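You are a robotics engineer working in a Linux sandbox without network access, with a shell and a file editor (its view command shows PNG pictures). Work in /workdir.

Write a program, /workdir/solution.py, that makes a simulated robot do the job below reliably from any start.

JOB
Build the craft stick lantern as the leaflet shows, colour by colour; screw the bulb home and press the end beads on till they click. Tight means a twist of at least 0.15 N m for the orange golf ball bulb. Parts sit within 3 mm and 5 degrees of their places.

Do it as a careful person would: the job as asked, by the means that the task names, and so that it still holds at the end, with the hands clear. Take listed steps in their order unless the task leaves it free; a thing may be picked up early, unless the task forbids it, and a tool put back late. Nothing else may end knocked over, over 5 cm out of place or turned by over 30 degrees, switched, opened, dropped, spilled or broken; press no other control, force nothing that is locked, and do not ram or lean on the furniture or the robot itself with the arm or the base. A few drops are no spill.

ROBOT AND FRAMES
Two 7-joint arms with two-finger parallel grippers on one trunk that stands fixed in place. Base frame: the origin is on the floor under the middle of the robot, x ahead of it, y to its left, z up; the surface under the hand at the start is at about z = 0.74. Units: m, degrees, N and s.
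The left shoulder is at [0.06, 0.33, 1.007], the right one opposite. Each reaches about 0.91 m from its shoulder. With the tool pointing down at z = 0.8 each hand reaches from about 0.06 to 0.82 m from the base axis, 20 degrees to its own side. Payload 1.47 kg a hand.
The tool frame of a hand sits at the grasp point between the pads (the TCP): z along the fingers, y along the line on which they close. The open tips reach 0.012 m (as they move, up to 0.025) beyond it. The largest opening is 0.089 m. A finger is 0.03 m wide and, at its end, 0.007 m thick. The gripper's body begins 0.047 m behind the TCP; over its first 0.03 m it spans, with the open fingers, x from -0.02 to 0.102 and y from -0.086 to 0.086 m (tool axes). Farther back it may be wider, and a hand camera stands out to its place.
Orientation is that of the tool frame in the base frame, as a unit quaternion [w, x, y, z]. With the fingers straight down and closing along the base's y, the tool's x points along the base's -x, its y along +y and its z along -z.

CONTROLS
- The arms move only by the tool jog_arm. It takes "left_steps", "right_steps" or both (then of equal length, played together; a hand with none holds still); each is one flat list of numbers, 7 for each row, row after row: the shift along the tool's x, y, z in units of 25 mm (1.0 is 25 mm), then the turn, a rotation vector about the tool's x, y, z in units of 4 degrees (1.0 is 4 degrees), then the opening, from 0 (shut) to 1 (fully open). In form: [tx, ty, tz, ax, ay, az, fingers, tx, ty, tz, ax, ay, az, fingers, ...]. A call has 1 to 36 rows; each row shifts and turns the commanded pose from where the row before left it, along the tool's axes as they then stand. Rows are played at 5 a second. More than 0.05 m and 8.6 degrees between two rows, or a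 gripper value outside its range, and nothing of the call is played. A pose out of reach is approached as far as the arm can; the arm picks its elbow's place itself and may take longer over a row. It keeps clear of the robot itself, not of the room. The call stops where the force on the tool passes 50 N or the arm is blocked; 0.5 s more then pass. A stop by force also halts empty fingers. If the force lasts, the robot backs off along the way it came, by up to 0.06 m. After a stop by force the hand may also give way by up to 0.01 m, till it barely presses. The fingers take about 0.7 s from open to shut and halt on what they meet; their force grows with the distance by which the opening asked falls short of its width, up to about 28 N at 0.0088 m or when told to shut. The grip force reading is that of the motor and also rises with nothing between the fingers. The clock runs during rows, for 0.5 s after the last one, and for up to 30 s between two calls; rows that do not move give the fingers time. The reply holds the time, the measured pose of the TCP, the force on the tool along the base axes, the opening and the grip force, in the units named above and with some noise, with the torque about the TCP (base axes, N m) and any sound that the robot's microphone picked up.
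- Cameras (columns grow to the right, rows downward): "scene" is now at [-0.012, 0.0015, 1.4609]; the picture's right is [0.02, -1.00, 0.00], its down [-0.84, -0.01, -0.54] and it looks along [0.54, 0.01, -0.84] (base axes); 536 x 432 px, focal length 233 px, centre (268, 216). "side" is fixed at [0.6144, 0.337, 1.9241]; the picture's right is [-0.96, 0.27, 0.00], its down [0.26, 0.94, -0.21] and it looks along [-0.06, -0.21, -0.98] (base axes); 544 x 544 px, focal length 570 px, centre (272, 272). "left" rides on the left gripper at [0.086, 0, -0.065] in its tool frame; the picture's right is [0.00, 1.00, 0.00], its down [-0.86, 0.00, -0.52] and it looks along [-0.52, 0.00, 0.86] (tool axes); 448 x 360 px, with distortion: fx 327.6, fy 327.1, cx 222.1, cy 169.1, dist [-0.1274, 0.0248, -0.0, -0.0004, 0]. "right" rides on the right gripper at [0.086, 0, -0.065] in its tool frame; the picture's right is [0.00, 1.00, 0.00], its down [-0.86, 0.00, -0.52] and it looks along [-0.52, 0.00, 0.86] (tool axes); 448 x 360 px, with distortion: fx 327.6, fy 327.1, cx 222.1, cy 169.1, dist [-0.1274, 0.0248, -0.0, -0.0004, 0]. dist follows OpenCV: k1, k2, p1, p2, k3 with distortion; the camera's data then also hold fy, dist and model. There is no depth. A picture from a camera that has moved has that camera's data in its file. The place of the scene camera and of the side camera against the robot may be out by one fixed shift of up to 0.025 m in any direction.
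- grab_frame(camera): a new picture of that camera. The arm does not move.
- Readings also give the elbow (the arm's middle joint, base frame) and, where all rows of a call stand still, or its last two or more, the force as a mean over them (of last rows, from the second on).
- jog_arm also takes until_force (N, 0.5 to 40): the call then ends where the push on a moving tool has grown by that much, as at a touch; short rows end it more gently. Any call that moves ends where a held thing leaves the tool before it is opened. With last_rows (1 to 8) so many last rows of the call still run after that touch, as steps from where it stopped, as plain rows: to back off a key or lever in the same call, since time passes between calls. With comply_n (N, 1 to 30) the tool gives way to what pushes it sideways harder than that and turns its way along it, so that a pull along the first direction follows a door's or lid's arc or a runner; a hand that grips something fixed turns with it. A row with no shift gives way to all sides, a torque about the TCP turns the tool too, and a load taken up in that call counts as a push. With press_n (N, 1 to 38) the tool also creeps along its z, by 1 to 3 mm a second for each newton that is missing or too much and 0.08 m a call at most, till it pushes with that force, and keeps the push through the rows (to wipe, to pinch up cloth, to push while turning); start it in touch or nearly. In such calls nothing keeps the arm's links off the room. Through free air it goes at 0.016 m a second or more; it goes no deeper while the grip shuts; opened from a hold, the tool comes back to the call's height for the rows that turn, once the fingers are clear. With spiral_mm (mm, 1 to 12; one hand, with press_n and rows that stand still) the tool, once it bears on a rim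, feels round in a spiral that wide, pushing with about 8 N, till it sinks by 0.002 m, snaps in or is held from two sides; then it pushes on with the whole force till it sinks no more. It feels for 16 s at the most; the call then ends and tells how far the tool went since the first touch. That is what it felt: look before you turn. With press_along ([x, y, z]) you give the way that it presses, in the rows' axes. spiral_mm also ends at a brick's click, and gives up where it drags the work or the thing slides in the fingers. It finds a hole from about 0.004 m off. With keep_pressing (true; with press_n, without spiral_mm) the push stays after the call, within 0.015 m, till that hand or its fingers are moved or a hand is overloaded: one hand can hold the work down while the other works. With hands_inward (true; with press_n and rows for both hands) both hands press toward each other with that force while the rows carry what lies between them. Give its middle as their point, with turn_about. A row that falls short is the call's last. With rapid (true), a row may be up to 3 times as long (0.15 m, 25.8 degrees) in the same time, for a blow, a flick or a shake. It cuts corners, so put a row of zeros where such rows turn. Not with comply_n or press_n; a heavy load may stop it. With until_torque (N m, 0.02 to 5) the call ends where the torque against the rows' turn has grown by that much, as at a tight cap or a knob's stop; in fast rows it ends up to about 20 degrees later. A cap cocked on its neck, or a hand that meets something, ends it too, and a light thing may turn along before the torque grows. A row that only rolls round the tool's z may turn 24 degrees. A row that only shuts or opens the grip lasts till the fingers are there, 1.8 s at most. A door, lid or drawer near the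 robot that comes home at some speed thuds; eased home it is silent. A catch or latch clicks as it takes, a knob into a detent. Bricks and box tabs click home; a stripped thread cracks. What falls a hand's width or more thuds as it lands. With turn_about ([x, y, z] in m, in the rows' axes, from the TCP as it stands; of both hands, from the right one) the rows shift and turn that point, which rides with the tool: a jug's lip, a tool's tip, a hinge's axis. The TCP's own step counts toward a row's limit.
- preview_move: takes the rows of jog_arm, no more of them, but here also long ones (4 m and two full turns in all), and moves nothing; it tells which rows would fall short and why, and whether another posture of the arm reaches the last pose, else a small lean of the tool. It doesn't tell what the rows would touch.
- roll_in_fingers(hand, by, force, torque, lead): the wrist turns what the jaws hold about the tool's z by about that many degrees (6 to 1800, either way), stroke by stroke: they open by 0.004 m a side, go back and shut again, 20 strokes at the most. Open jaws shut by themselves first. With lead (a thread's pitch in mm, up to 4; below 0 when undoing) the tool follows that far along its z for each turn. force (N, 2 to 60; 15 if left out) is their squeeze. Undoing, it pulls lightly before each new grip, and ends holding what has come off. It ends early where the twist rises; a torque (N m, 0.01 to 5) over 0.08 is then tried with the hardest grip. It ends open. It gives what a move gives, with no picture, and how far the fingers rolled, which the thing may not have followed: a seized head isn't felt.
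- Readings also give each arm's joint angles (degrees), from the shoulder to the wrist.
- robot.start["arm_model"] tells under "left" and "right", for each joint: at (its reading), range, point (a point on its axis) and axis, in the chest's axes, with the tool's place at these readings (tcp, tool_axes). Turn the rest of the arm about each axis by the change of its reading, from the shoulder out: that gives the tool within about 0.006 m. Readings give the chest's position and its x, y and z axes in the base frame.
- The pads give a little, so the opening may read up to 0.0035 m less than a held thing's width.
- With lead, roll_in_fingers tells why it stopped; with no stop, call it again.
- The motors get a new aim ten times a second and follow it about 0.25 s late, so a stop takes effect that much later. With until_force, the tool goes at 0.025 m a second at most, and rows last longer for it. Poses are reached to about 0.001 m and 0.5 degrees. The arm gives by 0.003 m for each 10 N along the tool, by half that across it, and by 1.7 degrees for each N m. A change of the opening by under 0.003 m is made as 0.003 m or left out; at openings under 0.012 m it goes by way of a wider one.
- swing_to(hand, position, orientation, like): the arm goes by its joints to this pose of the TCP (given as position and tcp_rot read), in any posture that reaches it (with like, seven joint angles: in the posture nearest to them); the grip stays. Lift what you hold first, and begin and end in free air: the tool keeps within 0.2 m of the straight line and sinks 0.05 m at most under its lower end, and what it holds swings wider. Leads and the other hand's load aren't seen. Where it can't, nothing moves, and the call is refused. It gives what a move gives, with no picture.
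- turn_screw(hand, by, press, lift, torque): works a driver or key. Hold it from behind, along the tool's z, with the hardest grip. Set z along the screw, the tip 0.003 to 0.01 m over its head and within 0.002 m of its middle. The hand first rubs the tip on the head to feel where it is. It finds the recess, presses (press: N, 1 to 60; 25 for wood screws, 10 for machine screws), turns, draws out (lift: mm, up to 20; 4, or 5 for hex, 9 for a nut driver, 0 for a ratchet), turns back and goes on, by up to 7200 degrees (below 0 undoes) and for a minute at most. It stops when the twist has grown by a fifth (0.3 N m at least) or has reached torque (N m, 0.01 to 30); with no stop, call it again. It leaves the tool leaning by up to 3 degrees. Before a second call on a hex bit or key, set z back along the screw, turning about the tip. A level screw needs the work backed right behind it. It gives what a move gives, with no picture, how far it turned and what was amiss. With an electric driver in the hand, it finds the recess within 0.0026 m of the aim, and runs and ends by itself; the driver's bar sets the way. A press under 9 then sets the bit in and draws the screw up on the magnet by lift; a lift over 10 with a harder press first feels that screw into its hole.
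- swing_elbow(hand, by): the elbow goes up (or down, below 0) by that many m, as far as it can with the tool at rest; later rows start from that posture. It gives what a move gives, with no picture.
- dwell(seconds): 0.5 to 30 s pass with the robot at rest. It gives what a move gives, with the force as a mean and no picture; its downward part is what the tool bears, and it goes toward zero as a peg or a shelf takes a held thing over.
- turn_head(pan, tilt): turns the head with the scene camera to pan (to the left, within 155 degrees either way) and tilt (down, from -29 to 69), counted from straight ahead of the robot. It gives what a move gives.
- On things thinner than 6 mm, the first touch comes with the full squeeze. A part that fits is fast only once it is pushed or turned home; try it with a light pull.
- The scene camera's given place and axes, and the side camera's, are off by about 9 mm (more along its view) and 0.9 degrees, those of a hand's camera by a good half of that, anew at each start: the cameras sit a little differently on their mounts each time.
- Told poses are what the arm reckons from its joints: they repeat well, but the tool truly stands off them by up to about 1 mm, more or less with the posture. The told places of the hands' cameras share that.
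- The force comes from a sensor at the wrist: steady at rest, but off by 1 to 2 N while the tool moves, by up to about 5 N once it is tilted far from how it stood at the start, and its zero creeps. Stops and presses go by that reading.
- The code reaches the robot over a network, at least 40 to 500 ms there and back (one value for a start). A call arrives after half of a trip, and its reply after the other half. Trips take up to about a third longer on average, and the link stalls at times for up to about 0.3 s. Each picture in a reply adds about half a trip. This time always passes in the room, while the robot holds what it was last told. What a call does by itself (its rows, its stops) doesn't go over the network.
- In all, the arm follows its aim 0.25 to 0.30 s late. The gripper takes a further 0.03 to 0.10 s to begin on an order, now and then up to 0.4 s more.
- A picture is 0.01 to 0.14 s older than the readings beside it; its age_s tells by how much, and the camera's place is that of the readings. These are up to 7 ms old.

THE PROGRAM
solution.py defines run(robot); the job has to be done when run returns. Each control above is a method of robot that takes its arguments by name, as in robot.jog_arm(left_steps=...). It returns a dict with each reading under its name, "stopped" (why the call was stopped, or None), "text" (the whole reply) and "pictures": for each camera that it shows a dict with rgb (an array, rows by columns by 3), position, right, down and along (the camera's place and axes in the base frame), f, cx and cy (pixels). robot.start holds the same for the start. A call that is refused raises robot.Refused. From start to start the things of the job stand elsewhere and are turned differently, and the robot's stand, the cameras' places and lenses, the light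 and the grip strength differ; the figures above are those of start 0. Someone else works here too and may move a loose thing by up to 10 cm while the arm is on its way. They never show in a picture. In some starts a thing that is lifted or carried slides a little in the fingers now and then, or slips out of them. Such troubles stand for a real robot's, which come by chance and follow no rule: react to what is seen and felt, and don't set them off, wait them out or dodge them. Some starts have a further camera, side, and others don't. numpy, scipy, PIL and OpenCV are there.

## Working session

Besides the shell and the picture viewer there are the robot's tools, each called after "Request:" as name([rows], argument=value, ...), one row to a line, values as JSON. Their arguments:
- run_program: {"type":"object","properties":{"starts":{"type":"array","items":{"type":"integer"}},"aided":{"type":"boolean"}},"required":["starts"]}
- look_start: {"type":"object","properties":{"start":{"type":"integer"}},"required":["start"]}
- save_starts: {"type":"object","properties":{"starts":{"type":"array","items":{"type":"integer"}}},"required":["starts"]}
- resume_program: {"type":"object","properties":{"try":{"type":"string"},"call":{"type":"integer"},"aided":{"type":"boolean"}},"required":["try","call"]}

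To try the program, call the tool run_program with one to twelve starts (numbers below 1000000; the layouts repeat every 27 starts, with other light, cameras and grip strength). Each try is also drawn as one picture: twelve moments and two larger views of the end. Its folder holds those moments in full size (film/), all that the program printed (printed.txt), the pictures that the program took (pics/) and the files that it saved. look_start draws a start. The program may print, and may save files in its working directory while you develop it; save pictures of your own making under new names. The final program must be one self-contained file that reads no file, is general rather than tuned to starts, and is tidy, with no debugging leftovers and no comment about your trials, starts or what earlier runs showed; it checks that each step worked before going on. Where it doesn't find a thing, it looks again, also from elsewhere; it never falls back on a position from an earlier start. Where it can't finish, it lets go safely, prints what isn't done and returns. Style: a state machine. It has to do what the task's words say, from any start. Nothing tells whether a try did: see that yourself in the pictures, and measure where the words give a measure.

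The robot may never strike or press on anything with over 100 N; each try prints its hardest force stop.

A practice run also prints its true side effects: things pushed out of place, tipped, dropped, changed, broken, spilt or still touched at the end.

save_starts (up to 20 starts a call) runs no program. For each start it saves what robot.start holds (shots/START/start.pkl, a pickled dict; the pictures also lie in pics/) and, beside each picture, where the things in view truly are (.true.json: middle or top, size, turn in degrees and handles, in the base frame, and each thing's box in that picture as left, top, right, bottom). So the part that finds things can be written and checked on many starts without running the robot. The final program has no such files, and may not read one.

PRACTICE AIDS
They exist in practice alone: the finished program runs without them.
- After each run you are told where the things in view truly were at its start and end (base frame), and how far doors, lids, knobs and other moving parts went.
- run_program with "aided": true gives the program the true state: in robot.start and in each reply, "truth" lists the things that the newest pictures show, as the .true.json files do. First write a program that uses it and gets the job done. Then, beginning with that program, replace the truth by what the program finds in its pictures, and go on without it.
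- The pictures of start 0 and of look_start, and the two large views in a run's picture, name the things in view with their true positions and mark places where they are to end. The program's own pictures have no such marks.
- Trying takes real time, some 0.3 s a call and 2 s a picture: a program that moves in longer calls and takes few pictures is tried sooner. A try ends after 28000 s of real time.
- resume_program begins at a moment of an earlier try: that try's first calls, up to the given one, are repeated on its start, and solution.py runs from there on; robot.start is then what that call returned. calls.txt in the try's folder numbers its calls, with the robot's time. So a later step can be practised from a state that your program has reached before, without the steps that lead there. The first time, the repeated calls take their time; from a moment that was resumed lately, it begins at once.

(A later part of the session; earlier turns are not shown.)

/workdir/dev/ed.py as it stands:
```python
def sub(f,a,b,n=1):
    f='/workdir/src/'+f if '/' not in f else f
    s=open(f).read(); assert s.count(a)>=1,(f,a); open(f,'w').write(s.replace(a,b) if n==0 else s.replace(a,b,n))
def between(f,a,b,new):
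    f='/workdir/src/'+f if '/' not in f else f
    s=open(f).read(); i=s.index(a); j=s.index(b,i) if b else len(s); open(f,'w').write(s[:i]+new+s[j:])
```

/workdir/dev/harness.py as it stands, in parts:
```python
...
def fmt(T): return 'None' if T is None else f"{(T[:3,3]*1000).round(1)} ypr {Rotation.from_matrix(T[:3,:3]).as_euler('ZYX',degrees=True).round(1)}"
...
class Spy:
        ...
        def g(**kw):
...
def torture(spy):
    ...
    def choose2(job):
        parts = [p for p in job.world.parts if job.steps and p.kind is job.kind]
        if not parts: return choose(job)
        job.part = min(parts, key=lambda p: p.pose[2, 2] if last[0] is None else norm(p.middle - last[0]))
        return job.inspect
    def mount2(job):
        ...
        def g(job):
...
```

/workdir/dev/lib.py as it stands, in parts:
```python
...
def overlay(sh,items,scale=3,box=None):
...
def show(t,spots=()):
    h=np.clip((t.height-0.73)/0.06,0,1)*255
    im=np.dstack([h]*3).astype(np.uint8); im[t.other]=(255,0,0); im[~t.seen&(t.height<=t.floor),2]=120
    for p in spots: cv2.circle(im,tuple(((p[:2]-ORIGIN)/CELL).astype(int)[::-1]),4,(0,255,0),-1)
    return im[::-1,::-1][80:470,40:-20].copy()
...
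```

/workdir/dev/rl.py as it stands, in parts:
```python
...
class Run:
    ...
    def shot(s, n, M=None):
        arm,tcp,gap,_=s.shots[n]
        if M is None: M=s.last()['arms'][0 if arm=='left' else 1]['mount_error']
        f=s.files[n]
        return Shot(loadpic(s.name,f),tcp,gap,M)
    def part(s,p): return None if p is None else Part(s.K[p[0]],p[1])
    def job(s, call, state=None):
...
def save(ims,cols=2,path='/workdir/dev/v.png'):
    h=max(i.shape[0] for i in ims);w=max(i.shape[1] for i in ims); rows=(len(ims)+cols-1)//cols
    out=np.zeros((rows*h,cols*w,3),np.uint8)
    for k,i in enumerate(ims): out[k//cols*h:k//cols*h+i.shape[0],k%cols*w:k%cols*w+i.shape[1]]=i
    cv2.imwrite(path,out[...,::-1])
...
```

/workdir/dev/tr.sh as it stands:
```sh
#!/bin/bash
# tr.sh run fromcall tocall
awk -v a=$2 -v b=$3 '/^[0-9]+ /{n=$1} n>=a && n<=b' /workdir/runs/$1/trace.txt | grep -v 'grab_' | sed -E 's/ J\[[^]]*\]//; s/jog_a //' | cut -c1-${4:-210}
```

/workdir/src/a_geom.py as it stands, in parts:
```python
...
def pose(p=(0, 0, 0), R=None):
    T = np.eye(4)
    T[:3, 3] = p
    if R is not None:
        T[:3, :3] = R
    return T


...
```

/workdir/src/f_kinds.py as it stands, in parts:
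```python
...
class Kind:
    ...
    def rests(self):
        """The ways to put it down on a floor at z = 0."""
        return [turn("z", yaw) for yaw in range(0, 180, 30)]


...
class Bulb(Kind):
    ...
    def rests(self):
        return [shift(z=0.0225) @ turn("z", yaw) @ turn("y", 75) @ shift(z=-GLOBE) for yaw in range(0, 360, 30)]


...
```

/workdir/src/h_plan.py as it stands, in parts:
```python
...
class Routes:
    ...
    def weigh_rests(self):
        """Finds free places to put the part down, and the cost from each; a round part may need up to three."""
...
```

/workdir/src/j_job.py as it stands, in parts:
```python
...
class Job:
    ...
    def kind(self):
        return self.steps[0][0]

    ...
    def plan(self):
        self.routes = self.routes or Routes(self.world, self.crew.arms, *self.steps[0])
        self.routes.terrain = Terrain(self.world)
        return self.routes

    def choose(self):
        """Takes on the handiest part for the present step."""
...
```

Request:
run_program(starts=[15,16,17,18,19,20,21,22])

```text
start 15: the program ran to its end; ended at 323 s after 192 calls; force stops 0; side effects: none; picture: runs/023_start15/film.png
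truly, at the start (base frame, m): lantern base middle [0.553, -0.049, 0.813], turned -41.0 degrees; green slat middle [0.627, 0.252, 0.756], turned -88.0 degrees; green slat middle [0.559, -0.359, 0.756], turned -94.0 degrees; yellow slat middle [0.513, 0.257, 0.752], turned -102.0 degrees; yellow slat middle [0.756, 0.256, 0.756], turned -88.0 degrees; red slat middle [0.642, -0.34, 0.756], turned -90.0 degrees; red slat middle [0.67, 0.254, 0.756], turned -88.0 degrees; green slat middle [0.396, -0.31, 0.748], turned 54.0 degrees; green slat middle [0.583, 0.251, 0.756], turned -88.0 degrees; yellow slat middle [0.745, 0.122, 0.752], turned 3.0 degrees; yellow slat middle [0.685, -0.34, 0.756], turned -90.0 degrees; red slat middle [0.713, 0.255, 0.756], turned -88.0 degrees; red slat middle [0.598, -0.34, 0.756], turned -90.0 degrees; handle frame middle [0.801, -0.022, 0.769], turned -133.0 degrees; orange golf ball bulb middle [0.63, -0.45, 0.785], turned 90.0 degrees; blue end bead middle [0.76, -0.251, 0.749], turned -75.0 degrees
truly, at the end (base frame, m): lantern base middle [0.553, -0.049, 0.813], turned -41.0 degrees; green slat middle [0.627, 0.252, 0.756], turned -88.0 degrees; green slat middle [0.559, -0.359, 0.756], turned -94.0 degrees; yellow slat middle [0.51, 0.258, 0.752], turned -103.0 degrees; yellow slat middle [0.757, 0.256, 0.756], turned -88.0 degrees; red slat middle [0.642, -0.34, 0.756], turned -90.0 degrees; red slat middle [0.67, 0.254, 0.756], turned -88.0 degrees; green slat middle [0.396, -0.31, 0.748], turned 54.0 degrees; green slat middle [0.6, 0.254, 0.756], turned -87.0 degrees; yellow slat middle [0.748, 0.129, 0.752], turned 5.0 degrees; yellow slat middle [0.685, -0.34, 0.756], turned -90.0 degrees; red slat middle [0.712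, 0.255, 0.756], turned -88.0 degrees; red slat middle [0.598, -0.34, 0.756], turned -90.0 degrees; handle frame middle [0.412, 0.082, 0.765], turned 150.0 degrees; orange golf ball bulb middle [0.63, -0.45, 0.785], turned 90.0 degrees; blue end bead middle [0.76, -0.251, 0.749], turned -75.0 degrees
torture handle frame
[71] drop [0.42 0.31 0.81]
[93] drop [0.45 0.21 0.82]
[116] drop [0.61 0.15 0.82]
[121] search handle frame
[141] drop [0.71 0.1  0.82]
[165] drop [0.49 0.19 0.82]
Not done: 1 x handle frame.
[191] lay_aside handle frame
calls 192 time 323.3 built 0

start 16: the program ran to its end; ended at 483 s after 309 calls; force stops 0; side effects: none; picture: runs/023_start16/film.png
truly, at the start (base frame, m): lantern base middle [0.483, 0.03, 0.813], turned 11.0 degrees; green slat middle [0.598, 0.355, 0.756], turned -90.0 degrees; green slat middle [0.401, -0.265, 0.748], turned 73.0 degrees; yellow slat middle [0.512, 0.355, 0.756], turned -90.0 degrees; yellow slat middle [0.728, 0.355, 0.756], turned -90.0 degrees; red slat middle [0.651, -0.203, 0.756], turned -91.0 degrees; red slat middle [0.642, 0.355, 0.756], turned -90.0 degrees; green slat middle [0.542, -0.223, 0.756], turned 81.0 degrees; green slat middle [0.555, 0.355, 0.756], turned -90.0 degrees; yellow slat middle [0.647, 0.197, 0.752], turned 52.0 degrees; yellow slat middle [0.694, -0.203, 0.756], turned -91.0 degrees; red slat middle [0.685, 0.355, 0.756], turned -90.0 degrees; red slat middle [0.608, -0.202, 0.756], turned -91.0 degrees; handle frame middle [0.819, 0.111, 0.769], turned 36.0 degrees; orange golf ball bulb middle [0.602, -0.332, 0.767], turned 97.0 degrees; blue end bead middle [0.738, -0.149, 0.757], turned 89.0 degrees
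truly, at the end (base frame, m): lantern base middle [0.483, 0.03, 0.813], turned 11.0 degrees; green slat middle [0.598, 0.355, 0.756], turned -90.0 degrees; green slat middle [0.401, -0.265, 0.748], turned 73.0 degrees; yellow slat middle [0.514, 0.356, 0.755], turned -91.0 degrees; yellow slat middle [0.728, 0.355, 0.756], turned -90.0 degrees; red slat middle [0.652, -0.203, 0.756], turned -90.0 degrees; red slat middle [0.685, 0.338, 0.765], turned -48.0 degrees; green slat middle [0.542, -0.223, 0.756], turned 81.0 degrees; green slat middle [0.558, 0.355, 0.756], turned -90.0 degrees; yellow slat middle [0.646, 0.197, 0.752], turned 52.0 degrees; yellow slat middle [0.694, -0.203, 0.756], turned -91.0 degrees; red slat middle [0.471, 0.088, 0.776], turned -168.0 degrees; red slat middle [0.61, -0.203, 0.756], turned -92.0 degrees; handle frame middle [0.819, 0.111, 0.769], turned 36.0 degrees; orange golf ball bulb middle [0.606, -0.331, 0.767], turned 56.0 degrees; blue end bead middle [0.738, -0.149, 0.757], turned 89.0 degrees
torture red slat
[60] forced drag
[65] drag red slat
[72] forced drag
[77] drag red slat
[100] drop [0.51 0.38 0.82]
pick: the fingers did not close on the red slat as they should
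[144] drop [0.48 0.39 0.83]
pick: the red slat is not where it was
[186] drop [ 0.6  -0.23  0.85]
[194] search red slat
[217] drop [0.49 0.28 0.83]
[262] hand_over red slat
[266] drop [0.7  0.34 0.85]
The lantern is built.
calls 309 time 482.6 built 1

start 17: the program ran to its end; ended at 692 s after 310 calls; force stops 0; side effects: none; picture: runs/023_start17/film.png
truly, at the start (base frame, m): lantern base middle [0.504, 0.106, 0.813], turned 0.0 degrees; green slat middle [0.585, 0.425, 0.756], turned -94.0 degrees; green slat middle [0.406, -0.143, 0.748], turned 1.0 degrees; yellow slat middle [0.499, 0.432, 0.756], turned -94.0 degrees; yellow slat middle [0.715, 0.415, 0.756], turned -94.0 degrees; red slat middle [0.649, -0.185, 0.756], turned -90.0 degrees; red slat middle [0.628, 0.422, 0.756], turned -94.0 degrees; green slat middle [0.553, -0.256, 0.756], turned -96.0 degrees; green slat middle [0.542, 0.429, 0.756], turned -94.0 degrees; yellow slat middle [0.588, 0.287, 0.756], turned -24.0 degrees; yellow slat middle [0.692, -0.185, 0.756], turned -90.0 degrees; red slat middle [0.671, 0.419, 0.756], turned -94.0 degrees; red slat middle [0.606, -0.184, 0.756], turned -90.0 degrees; handle frame middle [0.704, 0.076, 0.773], turned -171.0 degrees; orange golf ball bulb middle [0.637, -0.295, 0.785], turned 90.0 degrees; blue end bead middle [0.736, -0.107, 0.757], turned -148.0 degrees
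truly, at the end (base frame, m): lantern base middle [0.504, 0.106, 0.813], turned 0.0 degrees; green slat middle [0.585, 0.425, 0.756], turned -94.0 degrees; green slat middle [0.406, -0.143, 0.748], turned 1.0 degrees; yellow slat middle [0.499, 0.432, 0.756], turned -94.0 degrees; yellow slat middle [0.715, 0.415, 0.756], turned -94.0 degrees; red slat middle [0.649, -0.185, 0.756], turned -90.0 degrees; red slat middle [0.628, 0.422, 0.756], turned -94.0 degrees; green slat middle [0.553, -0.256, 0.756], turned -96.0 degrees; green slat middle [0.542, 0.429, 0.756], turned -94.0 degrees; yellow slat middle [0.588, 0.287, 0.756], turned -24.0 degrees; yellow slat middle [0.692, -0.185, 0.756], turned -90.0 degrees; red slat middle [0.671, 0.419, 0.756], turned -94.0 degrees; red slat middle [0.606, -0.184, 0.756], turned -90.0 degrees; handle frame middle [0.704, 0.076, 0.773], turned -171.0 degrees; orange golf ball bulb middle [0.637, -0.295, 0.785], turned 90.0 degrees; blue end bead middle [0.345, 0.082, 0.749], turned -13.0 degrees
torture bead
pick: the bead is not where it was
[101] drop [ 0.48 -0.1   0.83]
[133] set_down bead
[164] drop [ 0.53 -0.19  0.82]
[192] set_down bead
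[222] drop [ 0.53 -0.11  0.84]
[253] drop [ 0.6  -0.15  0.85]
[278] drop [ 0.72 -0.09  0.82]
Not done: 4 x bead.
[308] lay_aside bead
calls 310 time 692.0 built 0

start 18: the program ran to its end; ended at 382 s after 195 calls; force stops 0; side effects: none; picture: runs/023_start18/film.png
truly, at the start (base frame, m): lantern base middle [0.529, -0.051, 0.813], turned 53.0 degrees; green slat middle [0.586, 0.31, 0.756], turned -81.0 degrees; green slat middle [0.51, -0.294, 0.756], turned -88.0 degrees; yellow slat middle [0.5, 0.296, 0.756], turned -81.0 degrees; yellow slat middle [0.748, 0.225, 0.752], turned -63.0 degrees; red slat middle [0.64, -0.289, 0.756], turned -88.0 degrees; red slat middle [0.628, 0.317, 0.756], turned -81.0 degrees; green slat middle [0.553, -0.293, 0.756], turned -88.0 degrees; green slat middle [0.543, 0.303, 0.756], turned -81.0 degrees; yellow slat middle [0.563, 0.168, 0.752], turned 37.0 degrees; yellow slat middle [0.683, -0.288, 0.756], turned -88.0 degrees; red slat middle [0.671, 0.324, 0.756], turned -81.0 degrees; red slat middle [0.596, -0.291, 0.756], turned -88.0 degrees; handle frame middle [0.846, 0.023, 0.769], turned 110.0 degrees; orange golf ball bulb middle [0.597, -0.465, 0.759], turned -94.0 degrees; blue end bead middle [0.734, -0.235, 0.757], turned 133.0 degrees
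truly, at the end (base frame, m): lantern base middle [0.529, -0.051, 0.813], turned 53.0 degrees; green slat middle [0.586, 0.31, 0.756], turned -81.0 degrees; green slat middle [0.51, -0.294, 0.756], turned -88.0 degrees; yellow slat middle [0.499, 0.296, 0.756], turned -80.0 degrees; yellow slat middle [0.748, 0.225, 0.752], turned -63.0 degrees; red slat middle [0.641, -0.29, 0.756], turned -88.0 degrees; red slat middle [0.628, 0.317, 0.756], turned -80.0 degrees; green slat middle [0.553, -0.293, 0.756], turned -88.0 degrees; green slat middle [0.547, 0.304, 0.756], turned -81.0 degrees; yellow slat middle [0.559, 0.171, 0.752], turned 35.0 degrees; yellow slat middle [0.683, -0.288, 0.756], turned -88.0 degrees; red slat middle [0.671, 0.324, 0.756], turned -81.0 degrees; red slat middle [0.596, -0.291, 0.756], turned -88.0 degrees; handle frame middle [0.385, 0.204, 0.765], turned 150.0 degrees; orange golf ball bulb middle [0.597, -0.465, 0.759], turned -94.0 degrees; blue end bead middle [0.734, -0.235, 0.757], turned 133.0 degrees
torture handle frame
[73] drop [0.41 0.31 0.8 ]
[97] drop [ 0.49 -0.27  0.82]
[120] drop [0.54 0.22 0.82]
[145] drop [ 0.73 -0.14  0.83]
[168] drop [ 0.69 -0.22  0.82]
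Not done: 1 x handle frame.
[194] lay_aside handle frame
calls 195 time 382.1 built 0

start 19: the program ran to its end; ended at 1398 s after 826 calls; force stops 0; side effects: none; picture: runs/023_start19/film.png
truly, at the start (base frame, m): lantern base middle [0.633, 0.035, 0.813], turned -84.0 degrees; green slat middle [0.534, 0.199, 0.752], turned -135.0 degrees; green slat middle [0.573, -0.303, 0.756], turned 61.0 degrees; yellow slat middle [0.556, 0.36, 0.756], turned -87.0 degrees; yellow slat middle [0.772, 0.371, 0.756], turned -87.0 degrees; red slat middle [0.694, -0.234, 0.756], turned -88.0 degrees; red slat middle [0.686, 0.367, 0.756], turned -87.0 degrees; green slat middle [0.408, -0.265, 0.748], turned 70.0 degrees; green slat middle [0.599, 0.362, 0.756], turned -87.0 degrees; yellow slat middle [0.711, 0.225, 0.756], turned 1.0 degrees; yellow slat middle [0.737, -0.233, 0.756], turned -88.0 degrees; red slat middle [0.729, 0.369, 0.756], turned -87.0 degrees; red slat middle [0.651, -0.235, 0.756], turned -88.0 degrees; handle frame middle [0.893, 0.076, 0.769], turned -25.0 degrees; orange golf ball bulb middle [0.686, -0.344, 0.785], turned 92.0 degrees; blue end bead middle [0.778, -0.176, 0.757], turned 92.0 degrees
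truly, at the end (base frame, m): lantern base middle [0.633, 0.035, 0.813], turned -84.0 degrees; green slat middle [0.475, -0.092, 0.748], turned 150.0 degrees; green slat middle [0.573, -0.303, 0.756], turned 61.0 degrees; yellow slat middle [0.556, 0.36, 0.756], turned -87.0 degrees; yellow slat middle [0.772, 0.371, 0.756], turned -87.0 degrees; red slat middle [0.694, -0.234, 0.756], turned -88.0 degrees; red slat middle [0.686, 0.367, 0.756], turned -87.0 degrees; green slat middle [0.408, -0.265, 0.748], turned 70.0 degrees; green slat middle [0.599, 0.362, 0.756], turned -87.0 degrees; yellow slat middle [0.712, 0.225, 0.756], turned 1.0 degrees; yellow slat middle [0.737, -0.233, 0.756], turned -88.0 degrees; red slat middle [0.729, 0.369, 0.756], turned -87.0 degrees; red slat middle [0.651, -0.235, 0.756], turned -88.0 degrees; handle frame middle [0.893, 0.076, 0.769], turned -25.0 degrees; orange golf ball bulb middle [0.488, 0.056, 0.759], turned -57.0 degrees; blue end bead middle [0.778, -0.176, 0.757], turned 92.0 degrees
torture bulb
[78] drop [0.47 0.27 0.84]
[84] search bulb
[111] clear_away bulb
[117] lay_aside bulb
[121] search bulb
[142] clear_away bulb
[147] lay_aside bulb
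[151] search bulb
[171] clear_away bulb
[176] lay_aside bulb
[181] search bulb
[201] clear_away bulb
[205] lay_aside bulb
[210] search bulb
[233] clear_away bulb
[238] lay_aside bulb
[242] search bulb
[266] clear_away bulb
[270] lay_aside bulb
[274] search bulb
[296] clear_away bulb
[300] lay_aside bulb
[304] search bulb
[329] clear_away bulb
[333] lay_aside bulb
[337] search bulb
[357] clear_away bulb
[361] lay_aside bulb
[365] search bulb
[388] clear_away bulb
[392] lay_aside bulb
[396] search bulb
[417] clear_away bulb
[421] lay_aside bulb
[425] search bulb
[447] clear_away bulb
[451] lay_aside bulb
[455] search bulb
[479] clear_away bulb
[483] lay_aside bulb
[487] search bulb
[508] clear_away bulb
[512] lay_aside bulb
[516] search bulb
[538] clear_away bulb
[542] lay_aside bulb
[546] search bulb
[568] clear_away bulb
[572] lay_aside bulb
[576] search bulb
[599] clear_away bulb
[603] lay_aside bulb
[607] search bulb
[628] clear_away bulb
[632] lay_aside bulb
[637] search bulb
[660] clear_away bulb
[664] lay_aside bulb
[668] search bulb
[691] clear_away bulb
[698] lay_aside bulb
[702] search bulb
[725] clear_away bulb
[732] lay_aside bulb
[737] search bulb
[758] clear_away bulb
[762] lay_aside bulb
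[767] search bulb
[787] clear_away bulb
[791] lay_aside bulb
[795] search bulb
[816] clear_away bulb
[823] lay_aside bulb
Not done: 1 x bulb.
calls 826 time 1398.3 built 0

start 20: the program ran to its end; ended at 1754 s after 1034 calls; force stops 0; side effects: none; picture: runs/023_start20/film.png
truly, at the start (base frame, m): lantern base middle [0.529, 0.124, 0.813], turned 67.0 degrees; green slat middle [0.596, 0.475, 0.756], turned -95.0 degrees; green slat middle [0.512, -0.14, 0.756], turned -90.0 degrees; yellow slat middle [0.51, 0.482, 0.756], turned -95.0 degrees; yellow slat middle [0.725, 0.463, 0.756], turned -95.0 degrees; red slat middle [0.679, -0.303, 0.748], turned 0.0 degrees; red slat middle [0.639, 0.471, 0.756], turned -95.0 degrees; green slat middle [0.555, -0.14, 0.756], turned -90.0 degrees; green slat middle [0.553, 0.478, 0.756], turned -95.0 degrees; yellow slat middle [0.683, 0.338, 0.756], turned -2.0 degrees; yellow slat middle [0.685, -0.14, 0.756], turned -90.0 degrees; red slat middle [0.682, 0.467, 0.756], turned -95.0 degrees; red slat middle [0.598, -0.14, 0.756], turned -90.0 degrees; handle frame middle [0.853, 0.189, 0.769], turned 101.0 degrees; orange golf ball bulb middle [0.63, -0.25, 0.785], turned 90.0 degrees; blue end bead middle [0.745, -0.104, 0.757], turned 166.0 degrees
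truly, at the end (base frame, m): lantern base middle [0.529, 0.124, 0.813], turned 67.0 degrees; green slat middle [0.596, 0.475, 0.756], turned -95.0 degrees; green slat middle [0.513, -0.14, 0.756], turned -90.0 degrees; yellow slat middle [0.51, 0.482, 0.756], turned -95.0 degrees; yellow slat middle [0.729, 0.462, 0.756], turned -94.0 degrees; red slat middle [0.679, -0.303, 0.748], turned 0.0 degrees; red slat middle [0.639, 0.471, 0.756], turned -95.0 degrees; green slat middle [0.555, -0.14, 0.756], turned -90.0 degrees; green slat middle [0.553, 0.478, 0.756], turned -95.0 degrees; yellow slat middle [0.68, 0.354, 0.756], turned 16.0 degrees; yellow slat middle [0.685, -0.14, 0.756], turned -90.0 degrees; red slat middle [0.682, 0.467, 0.756], turned -95.0 degrees; red slat middle [0.598, -0.14, 0.756], turned -90.0 degrees; handle frame middle [0.853, 0.189, 0.769], turned 101.0 degrees; orange golf ball bulb middle [0.63, -0.25, 0.785], turned 90.0 degrees; blue end bead middle [0.37, 0.286, 0.749], turned -90.0 degrees
torture bead
[80] set_down bead
[111] drop [ 0.51 -0.09  0.83]
[116] search bead
[146] set_down bead
[172] drop [0.74 0.31 0.84]
[200] drop [0.69 0.24 0.81]
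[211] search bead
[240] set_down bead
[266] drop [ 0.47 -0.15  0.84]
[271] search bead
[297] drop [0.65 0.45 0.81]
[322] clear_away bead
[328] lay_aside bead
[332] search bead
[353] clear_away bead
[359] lay_aside bead
[363] search bead
[384] clear_away bead
[388] lay_aside bead
[392] search bead
[413] clear_away bead
[417] lay_aside bead
[421] search bead
[445] clear_away bead
[449] lay_aside bead
[454] search bead
[475] clear_away bead
[479] lay_aside bead
[483] search bead
[504] clear_away bead
[508] lay_aside bead
[512] search bead
[537] clear_away bead
[541] lay_aside bead
[546] search bead
[567] clear_away bead
[571] lay_aside bead
[575] search bead
[599] clear_away bead
[603] lay_aside bead
[607] search bead
[627] clear_away bead
[631] lay_aside bead
[635] search bead
[656] clear_away bead
[660] lay_aside bead
[665] search bead
[686] clear_away bead
[690] lay_aside bead
[694] search bead
[718] clear_away bead
[722] lay_aside bead
[728] search bead
[751] clear_away bead
[755] lay_aside bead
[759] search bead
[781] clear_away bead
[785] lay_aside bead
[789] search bead
[814] clear_away bead
[818] lay_aside bead
[822] search bead
[845] clear_away bead
[849] lay_aside bead
[853] search bead
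[876] clear_away bead
[880] lay_aside bead
[884] search bead
[904] clear_away bead
[908] lay_aside bead
[913] search bead
[932] clear_away bead
[936] lay_aside bead
[940] search bead
[959] clear_away bead
[963] lay_aside bead
[968] search bead
[992] clear_away bead
[996] lay_aside bead
[1001] search bead
[1027] clear_away bead
[1031] lay_aside bead
Not done: 4 x bead.
calls 1034 time 1754.4 built 0

start 21: the program ran to its end; ended at 371 s after 196 calls; force stops 0; side effects: none; picture: runs/023_start21/film.png
truly, at the start (base frame, m): lantern base middle [0.513, -0.033, 0.813], turned 67.0 degrees; green slat middle [0.593, 0.267, 0.756], turned -87.0 degrees; green slat middle [0.414, -0.34, 0.748], turned 54.0 degrees; yellow slat middle [0.506, 0.263, 0.756], turned -87.0 degrees; yellow slat middle [0.754, 0.258, 0.752], turned -62.0 degrees; red slat middle [0.642, -0.34, 0.756], turned -90.0 degrees; red slat middle [0.636, 0.269, 0.756], turned -87.0 degrees; green slat middle [0.555, -0.34, 0.756], turned -90.0 degrees; green slat middle [0.55, 0.265, 0.756], turned -87.0 degrees; yellow slat middle [0.531, 0.15, 0.752], turned -172.0 degrees; yellow slat middle [0.685, -0.34, 0.756], turned -90.0 degrees; red slat middle [0.679, 0.271, 0.756], turned -87.0 degrees; red slat middle [0.599, -0.34, 0.756], turned -90.0 degrees; handle frame middle [0.739, -0.001, 0.769], turned 109.0 degrees; orange golf ball bulb middle [0.574, -0.448, 0.767], turned 145.0 degrees; blue end bead middle [0.76, -0.282, 0.749], turned -29.0 degrees
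truly, at the end (base frame, m): lantern base middle [0.513, -0.033, 0.813], turned 67.0 degrees; green slat middle [0.593, 0.267, 0.756], turned -87.0 degrees; green slat middle [0.414, -0.34, 0.748], turned 54.0 degrees; yellow slat middle [0.506, 0.263, 0.756], turned -87.0 degrees; yellow slat middle [0.756, 0.259, 0.752], turned -59.0 degrees; red slat middle [0.642, -0.34, 0.756], turned -90.0 degrees; red slat middle [0.634, 0.269, 0.756], turned -87.0 degrees; green slat middle [0.555, -0.34, 0.756], turned -90.0 degrees; green slat middle [0.55, 0.265, 0.756], turned -87.0 degrees; yellow slat middle [0.53, 0.148, 0.752], turned -172.0 degrees; yellow slat middle [0.685, -0.34, 0.756], turned -90.0 degrees; red slat middle [0.679, 0.271, 0.756], turned -87.0 degrees; red slat middle [0.598, -0.34, 0.756], turned -90.0 degrees; handle frame middle [0.377, 0.091, 0.765], turned -90.0 degrees; orange golf ball bulb middle [0.574, -0.448, 0.767], turned 145.0 degrees; blue end bead middle [0.76, -0.282, 0.749], turned -29.0 degrees
torture handle frame
[71] drop [0.75 0.11 0.83]
[97] drop [0.58 0.25 0.82]
[121] drop [ 0.75 -0.05  0.83]
[146] drop [ 0.68 -0.22  0.8 ]
[169] drop [ 0.67 -0.2   0.8 ]
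Not done: 1 x handle frame.
[195] lay_aside handle frame
calls 196 time 370.9 built 0

start 22: the program ran to its end; ended at 652 s after 392 calls; force stops 0; side effects: none; picture: runs/023_start22/film.png
truly, at the start (base frame, m): lantern base middle [0.549, 0.056, 0.813], turned 153.0 degrees; green slat middle [0.6, 0.35, 0.756], turned -98.0 degrees; green slat middle [0.434, -0.222, 0.752], turned -3.0 degrees; yellow slat middle [0.514, 0.362, 0.756], turned -98.0 degrees; yellow slat middle [0.729, 0.333, 0.756], turned -98.0 degrees; red slat middle [0.64, -0.235, 0.756], turned -91.0 degrees; red slat middle [0.643, 0.345, 0.756], turned -98.0 degrees; green slat middle [0.553, -0.234, 0.756], turned -91.0 degrees; green slat middle [0.557, 0.356, 0.756], turned -98.0 degrees; yellow slat middle [0.606, 0.229, 0.756], turned -8.0 degrees; yellow slat middle [0.683, -0.236, 0.756], turned -91.0 degrees; red slat middle [0.686, 0.339, 0.756], turned -98.0 degrees; red slat middle [0.596, -0.235, 0.756], turned -91.0 degrees; handle frame middle [0.805, 0.083, 0.769], turned 3.0 degrees; orange golf ball bulb middle [0.552, -0.37, 0.767], turned -179.0 degrees; blue end bead middle [0.739, -0.156, 0.757], turned -167.0 degrees
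truly, at the end (base frame, m): lantern base middle [0.549, 0.056, 0.813], turned 153.0 degrees; green slat middle [0.6, 0.351, 0.756], turned -98.0 degrees; green slat middle [0.434, -0.222, 0.752], turned -3.0 degrees; yellow slat middle [0.521, 0.391, 0.756], turned -97.0 degrees; yellow slat middle [0.532, -0.236, 0.756], turned 83.0 degrees; red slat middle [0.64, -0.236, 0.756], turned -91.0 degrees; red slat middle [0.641, 0.345, 0.756], turned -97.0 degrees; green slat middle [0.555, -0.234, 0.756], turned -92.0 degrees; green slat middle [0.557, 0.356, 0.756], turned -98.0 degrees; yellow slat middle [0.669, 0.398, 0.761], turned -134.0 degrees; yellow slat middle [0.496, 0.083, 0.776], turned 64.0 degrees; red slat middle [0.686, 0.339, 0.756], turned -98.0 degrees; red slat middle [0.596, -0.235, 0.756], turned -91.0 degrees; handle frame middle [0.805, 0.083, 0.769], turned 3.0 degrees; orange golf ball bulb middle [0.552, -0.37, 0.767], turned -179.0 degrees; blue end bead middle [0.739, -0.157, 0.757], turned -168.0 degrees
torture yellow slat
[62] forced drag
[67] drag yellow slat
[75] forced drag
[83] drag yellow slat
[106] drop [ 0.52 -0.22  0.85]
[133] drop [0.42 0.37 0.83]
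[157] drop [0.69 0.38 0.82]
[172] search yellow slat
[195] drop [ 0.5  -0.21  0.85]
[209] search yellow slat
pick: the yellow slat is not where it was
[252] search yellow slat
pick: the yellow slat is not where it was
[287] search yellow slat
[315] drop [ 0.72 -0.1   0.81]
[329] search yellow slat
[373] hand_over yellow slat
The lantern is built.
calls 392 time 652.3 built 1
```

```bash
cd /workdir/dev; grep -E '^(== pick|!!|  part|  pickplan)' ../runs/023_start19/trace.txt | sed -n 1,16p | cut -c1-140;  grep -E '^(== pick|!!|  part|  pickplan)' ../runs/023_start20/trace.txt | tail -n +12 | head -40 | cut -c1-140
cat > t48.py <<'E'
from rl import *
for name,call in (('023_start19',142),('023_start20',353)):
    r=Run(name); j=r.job(call,'pick'); R_=j.plan(); k=j.kind
    print(name,fmt(j.part.pose),j.part.pose[:3,2].round(2))
    m=np.array([[R_.mounting(a,i).cost for i,g in enumerate(k.grasps) if g.exact] for a in j.crew.arms]); print(' mount',m.round(1)[:,:30])
    R_.weigh_rests(); print(' rests',len(R_.rests),R_.from_rest.round(1).reshape(-1,len(k.rests())) if R_.rests else '', [T[:3,3].round(2) for T in R_.rests[::len(k.rests())]])
    cv2.imwrite(f'/workdir/dev/terr{name[-2:]}.png',show(R_.terrain,[T[:3,3] for T in R_.rests]))
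save([cv2.imread(f'/workdir/dev/terr{n}.png') for n in (19,20)])
E
python t48.py
```

```text
  pickplan [0.893 0.075 0.759] inf None None False
  pickplan [0.893 0.075 0.759] inf None None False
  part [ 685.2 -345.6  749.9] ypr [ 0. -0.  0.] axis [-0. -0.  1.]
== pick bulb call 61 t 130.4 tries 0
  pickplan [ 0.685 -0.346  0.801] 0.0 right True [ 0.  0. -1.]
  part [440.2 183.2 750.1] ypr [-48.8  77.3   8. ] axis [ 0.53 -0.82  0.22]
== pick bulb call 93 t 184.5 tries 0
  pickplan [0.468 0.141 0.761] inf None None False
  pickplan [0.468 0.141 0.761] inf None None False
  pickplan [0.54  0.203 0.757] 0.1 right True [ 0.05  0.05 -1.  ]
  part [540.5 203.  744.7] ypr [44.8 -3.5  0. ] axis [-0.04 -0.04  1.  ]
  pickplan [0.54  0.202 0.759] 0.0 right True [ 0.04  0.04 -1.  ]
  part [443.3 185.9 752.9] ypr [-48.6  80.5   6.4] axis [ 0.56 -0.81  0.16]
  pickplan [0.472 0.144 0.761] 2.4 left False [-0.01  0.01 -1.  ]
  part [450.2  64.2 751.2] ypr [-48.1  76.8   7.8] axis [ 0.54 -0.81  0.23]
  pickplan [0.478 0.023 0.763] 2.4 left False [ 0.03 -0.04 -1.  ]
  part [ 372.9 -144.   749. ] ypr [103.6  89.7  -3.2] axis [-0.29  0.96  0.  ]
== pick bead call 156 t 335.7 tries 1
  pickplan [ 0.37  -0.135  0.749] 2.2 left True [ 0.25 -0.83 -0.5 ]
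  part [783.8 315.2 748.5] ypr [-92.5  89.9 165.8] axis [-0.2   0.98 -0.  ]
== pick bead call 183 t 376.5 tries 0
  pickplan [0.782 0.324 0.748] 5.1 left True [ 0.18 -0.85 -0.5 ]
  part [483.3 309.2 749.3] ypr [155.8  90.  -33.3] axis [-0.99 -0.16  0.  ]
== pick bead call 221 t 433.6 tries 0
  pickplan [0.474 0.308 0.749] 11.1 left False [-0.34 -0.05 -0.94]
  part [ 375.3 -209.8  748.9] ypr [114.3  89.9  -4.7] axis [-0.49  0.87  0.  ]
== pick bead call 250 t 504.9 tries 1
  pickplan [ 0.371 -0.202  0.749] 2.1 left True [ 0.42 -0.76 -0.5 ]
  part [415.6 -58.  740. ] ypr [ 0.  0. -0.] axis [0. 0. 1.]
== pick bead call 281 t 548.9 tries 0
  pickplan [ 0.416 -0.058  0.749] 0.0 left True [-0. -0. -1.]
  part [712.6 443.3 756.6] ypr [147.3  89.8  -9.3] axis [-0.92  0.4   0.  ]
== pick bead call 309 t 588.9 tries 0
  pickplan [0.704 0.447 0.757] inf None None False
  pickplan [0.704 0.447 0.757] 18.8 left False [ 0.77 -0.   -0.64]
  pickplan [0.704 0.447 0.757] 18.8 left False [ 0.77 -0.   -0.64]
  part [ 743.1 -104.6  749.7] ypr [ 0. -0.  0.] axis [-0. -0.  1.]
  pickplan [ 0.743 -0.105  0.759] 0.3 right True [ 0.17  0.04 -0.98]
  part [370.  216.5 740.4] ypr [-0. -0.  0.] axis [-0. -0.  1.]
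  pickplan [0.37  0.217 0.749] 0.0 right True [ 0. -0. -1.]
  part [370.  284.9 739.4] ypr [0. 0. 0.] axis [ 0. -0.  1.]
  pickplan [0.37  0.285 0.748] 0.0 right True [ 0. -0. -1.]
  part [369.9 285.2 740.3] ypr [-0. -0.  0.] axis [-0. -0.  1.]
  pickplan [0.37  0.285 0.749] 0.5 right True [ 0. -0. -1.]
  part [370.4 285.9 740.4] ypr [ 0.  0. -0.] axis [0. 0. 1.]
  pickplan [0.37  0.286 0.749] 0.0 right True [ 0. -0. -1.]
  part [369.9 285.5 739.3] ypr [ 0. -0. -0.] axis [-0.  0.  1.]
  pickplan [0.37  0.285 0.748] 0.0 right True [ 0. -0. -1.]
  part [369.9 285.8 741. ] ypr [-0. -0.  0.] axis [-0. -0.  1.]
  pickplan [0.37  0.286 0.75 ] 0.5 right True [ 0. -0. -1.]
  part [368.9 285.1 739.8] ypr [ 0.  0. -0.] axis [0. 0. 1.]
  pickplan [0.369 0.285 0.749] 0.0 right True [ 0. -0. -1.]
  part [370.3 285.6 741.3] ypr [-0. -0.  0.] axis [-0. -0.  1.]
  pickplan [0.37  0.286 0.75 ] 0.5 right True [ 0. -0. -1.]
  part [370.3 285.9 740.1] ypr [ 0. -0. -0.] axis [-0.  0.  1.]
  pickplan [0.37  0.286 0.749] 0.0 right True [ 0. -0. -1.]
023_start19 [440.2 183.2 750.1] ypr [-48.79  77.29   8.04] [ 0.53 -0.82  0.22]
 mount [[0.  0.  0.  0.  0.  0.  0.  0.1 0.1 0.  0.  0.  0.  0.4 0.2 0.  0.  0.  0.  2.1 2.1 0.1 0.1 0.1 0.1 0.7 0.3 0.2 0.7 inf]
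 [0.  0.  0.  0.1 0.  0.  0.  0.1 0.  0.  0.  0.  0.  0.3 0.2 0.  0.1 0.  0.  2.  2.  0.1 0.1 0.  0.1 1.7 0.2 0.2 1.7 inf]]
 rests 60 [[9.6 9.5 3.7 1.8 0.5 1.  2.4 1.5 1.1 1.8 1.8 1.9]
 [9.5 9.5 9.5 2.6 2.3 2.1 2.4 0.5 0.6 1.8 4.1 4.3]
 [1.8 3.7 3.5 1.5 0.5 0.6 2.2 1.5 1.7 2.3 1.9 1.9]
 [3.4 1.8 1.7 2.  1.5 2.3 1.8 4.6 3.1 2.1 2.1 2.2]
 [3.5 2.4 2.  2.1 3.4 2.3 1.8 2.4 2.2 2.2 2.1 1.8]] [array([ 0.42, -0.05,  0.75]), array([0.42, 0.04, 0.75]), array([ 0.42, -0.12,  0.75]), array([ 0.43, -0.27,  0.75]), array([0.42, 0.25, 0.75])]
023_start20 [712.6 443.3 756.6] ypr [147.28  89.75  -9.35] [-0.92  0.4   0.  ]
 mount [[0.  0.  0.  0.  0.  0.  0.  0.  0.  0.  0.  0.  0.1 0.  0.  0.  0.  0.  0.  0.  0.  0.  0.  0.  0.  0.1 0.1 0.  0.  0. ]
 [0.  0.  0.  0.  0.  0.  0.  0.  0.  0.  0.  0.1 0.  0.  0.  0.  0.  0.  0.  0.  0.  0.  0.  0.1 0.1 0.  0.  0.  0.  0. ]]
 rests 65 [[ 0.  10.2 10.1 10.1  3.6  2.2 10.1  3.7 10.  10.1 10.3  3.7  3.6]
 [ 0.  10.1 10.8  3.7 10.5 10.1 10.7 10.  10.   2.2  3.9 10.  10. ]
 [ 0.   3.8 10.1 10.1  3.5  3.4  3.9  4.2 10.   2.9 10.   3.7  3.4]
 [ 0.  10.1 10.7  3.8 10.8 10.1 10.  10.   4.9  2.1  3.7 10.  10. ]
 [ 0.  10.2 10.1 10.1 10.1  4.8  3.6  4.7  3.4  3.   3.1 10.  10. ]] [array([ 0.38, -0.13,  0.74]), array([0.37, 0.14, 0.74]), array([ 0.38, -0.06,  0.74]), array([0.37, 0.22, 0.74]), array([ 0.43, -0.01,  0.74])]
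```

View /workdir/dev/v.png

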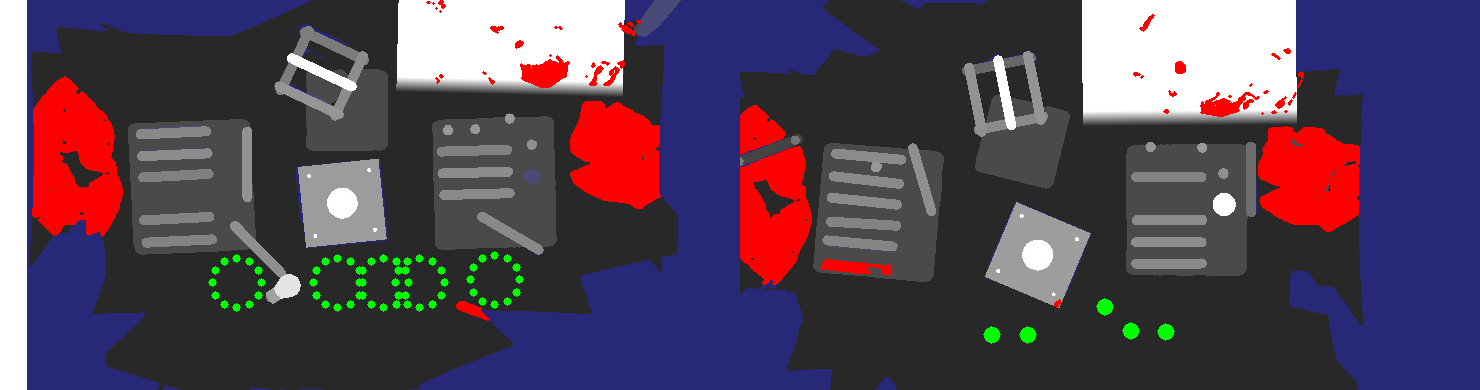

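```bash
cd /workdir/dev; python - <<'E'
from ed import *
sub('/workdir/dev/harness.py',"        if not parts: return choose(job)\n","        if not parts: return choose(job)\n        job.in_the_way = False\n")
E
./tr.sh 023_start22 60 72 200; for s in 16 17 22; do grep -B4 '^!!' ../runs/023_start$s/trace.txt | grep -E 'grab|!!' | cut -c1-80; done; grep -A1 '== inspect' ../runs/023_start22/trace.txt | grep part | head -3
```

```text
60 swing  t=127.0 r p[0.7016, -0.1704, 0.8974] z[ 0.08 -0.26 -0.96] F[-0.1, 0.2, -0.1] T[-0.02, -0.02, -0.03] g 0.0888
61 right=1 t=127.9 r p[0.7027, -0.1706, 0.8973] z[ 0.08 -0.26 -0.96] F[-0.3, 0.1, -0.3] T[-0.02, -0.06, -0.01] g 0.0888
  part [ 682.  -237.4  747.3] ypr [88.8  0.  -0. ] axis [-0.  0.  1.]
== pick yellow slat call 62 t 127.9 tries 0.5
== drag yellow slat call 62 t 127.9 tries 0.5
63 right=1 t=132.3 r p[0.7027, -0.1706, 0.8975] z[ 0.08 -0.26 -0.96] F[-0.4, 0.0, 0.0] T[-0.01, -0.06, -0.01] g 0.0
64 swing  t=134.5 r p[0.6876, -0.2379, 0.8197] z[ 0.34 -0.   -0.94] F[-0.2, 0.3, 0.1] T[-0.02, 0.01, -0.05] g 0.0
65 right=9 until=3 t=137.1 r p[0.6884, -0.2374, 0.7906] z[ 0.34 -0.   -0.94] F[-0.1, 0.3, 0.9] T[-0.03, 0.03, -0.05] g 0.0 STOP stopped in row 9 (right hand): the force on the tool changed by as much 
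66 right=10 press=5 t=139.7 r p[0.6877, -0.2762, 0.7907] z[ 0.34  0.   -0.94] F[0.1, 1.8, 4.1] T[-0.02, 0.04, -0.06] g 0.0
67 right=5 t=141.4 r p[0.6871, -0.2773, 0.8373] z[ 0.34 -0.   -0.94] F[-0.2, 0.5, -0.1] T[-0.05, -0.01, -0.07] g 0.0
== choose yellow slat call 67 t 141.4 tries 1.5
== inspect yellow slat call 67 t 141.4 tries 1.5
68 right=1 t=143.4 r p[0.687, -0.2774, 0.8371] z[ 0.34 -0.   -0.94] F[0.1, 0.4, 0.1] T[-0.04, 0.01, -0.07] g 0.0699
69 right=4 t=145.4 r p[0.687, -0.2772, 0.9368] z[ 0.34 -0.   -0.94] F[-0.1, 0.6, -0.4] T[-0.06, -0.02, -0.07] g 0.0699
70 swing  t=147.4 r p[0.4908, 0.3292, 0.9083] z[ 0.26  0.44 -0.86] F[0.7, 0.9, 0.1] T[-0.08, 0.14, -0.01] g 0.0699
71 right=1 t=148.2 r p[0.4919, 0.329, 0.9094] z[ 0.26  0.44 -0.86] F[0.6, 0.7, 0.2] T[-0.08, 0.13, -0.03] g 0.0699
117 grab_ camer=left
!! pick the fingers did not close on the red slat as they should
160 grab_ camer=left
!! pick the red slat is not where it was
70 grab_ camer=right
!! pick the bead is not where it was
236 grab_ camer=right
!! pick the yellow slat is not where it was
271 grab_ camer=right
!! pick the yellow slat is not where it was
```

```bash
cd /workdir/dev; cat > wv2.py <<'E'
from rl import *
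ims=[]
for spec in sys.argv[1:]:
    name,calls=spec.split(':'); r=Run(name)
    for c in map(int,calls.split(',')):
        n=[x for x in sorted(r.shots) if x<=c][-1]
        nxt=[s for s in r.snaps if s[0]>=n]; d=(nxt[0] if nxt else r.snaps[-1])[2]
        parts=[r.part(p) for p in d['parts']]
        sh=r.shot(n); im=overlay(sh,[(p.kind.model,p.pose) for p in parts],1); cv2.putText(im,name[-2:]+' '+str(n),(4,18),0,0.6,(255,255,255),2); ims.append(im)
save(ims,4)
E
python wv2.py 023_start16:110,115,117,152,156,160 023_start22:229,232,236,264,267,271; ./tr.sh 023_start16 112 120 170
```

```text
112 left_=1 t=206.4 l p[0.4633, 0.4451, 0.8254] z[ 0.12 -0.19 -0.97] F[-0.3, -0.7, 0.1] T[0.12, -0.05, 0.03] g 0.0305
114 left_=1 t=207.4 l p[0.4624, 0.4462, 0.8146] z[ 0.12 -0.2  -0.97] F[-0.3, -0.7, 0.1] T[0.11, -0.07, 0.03] g 0.0305
115 left_=8 until=4 t=209.6 l p[0.4622, 0.4463, 0.7761] z[ 0.12 -0.19 -0.97] F[-0.4, -0.7, 0.0] T[0.11, -0.08, 0.04] g 0.0305
116 left_=1 t=210.3 l p[0.4621, 0.4463, 0.7762] z[ 0.12 -0.19 -0.97] F[-0.5, -0.7, 0.1] T[0.12, -0.08, 0.04] g 0.0305
118 left_=1 t=211.7 l p[0.462, 0.4467, 0.7779] z[ 0.12 -0.19 -0.97] F[-1.7, -0.2, 3.9] T[0.09, -0.04, 0.01] g 0.0
119 left_=1 t=212.7 l p[0.4619, 0.4463, 0.7764] z[ 0.12 -0.19 -0.97] F[-0.3, -0.7, 0.1] T[0.13, -0.05, 0.03] g 0.03
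!! pick the fingers did not close on the red slat as they should
== recover red slat call 119 t 212.7 tries 1
120 left_=7 t=214.8 l p[0.4615, 0.446, 0.8417] z[ 0.12 -0.19 -0.97] F[-0.3, -0.7, 0.0] T[0.1, -0.05, 0.03] g 0.03
```

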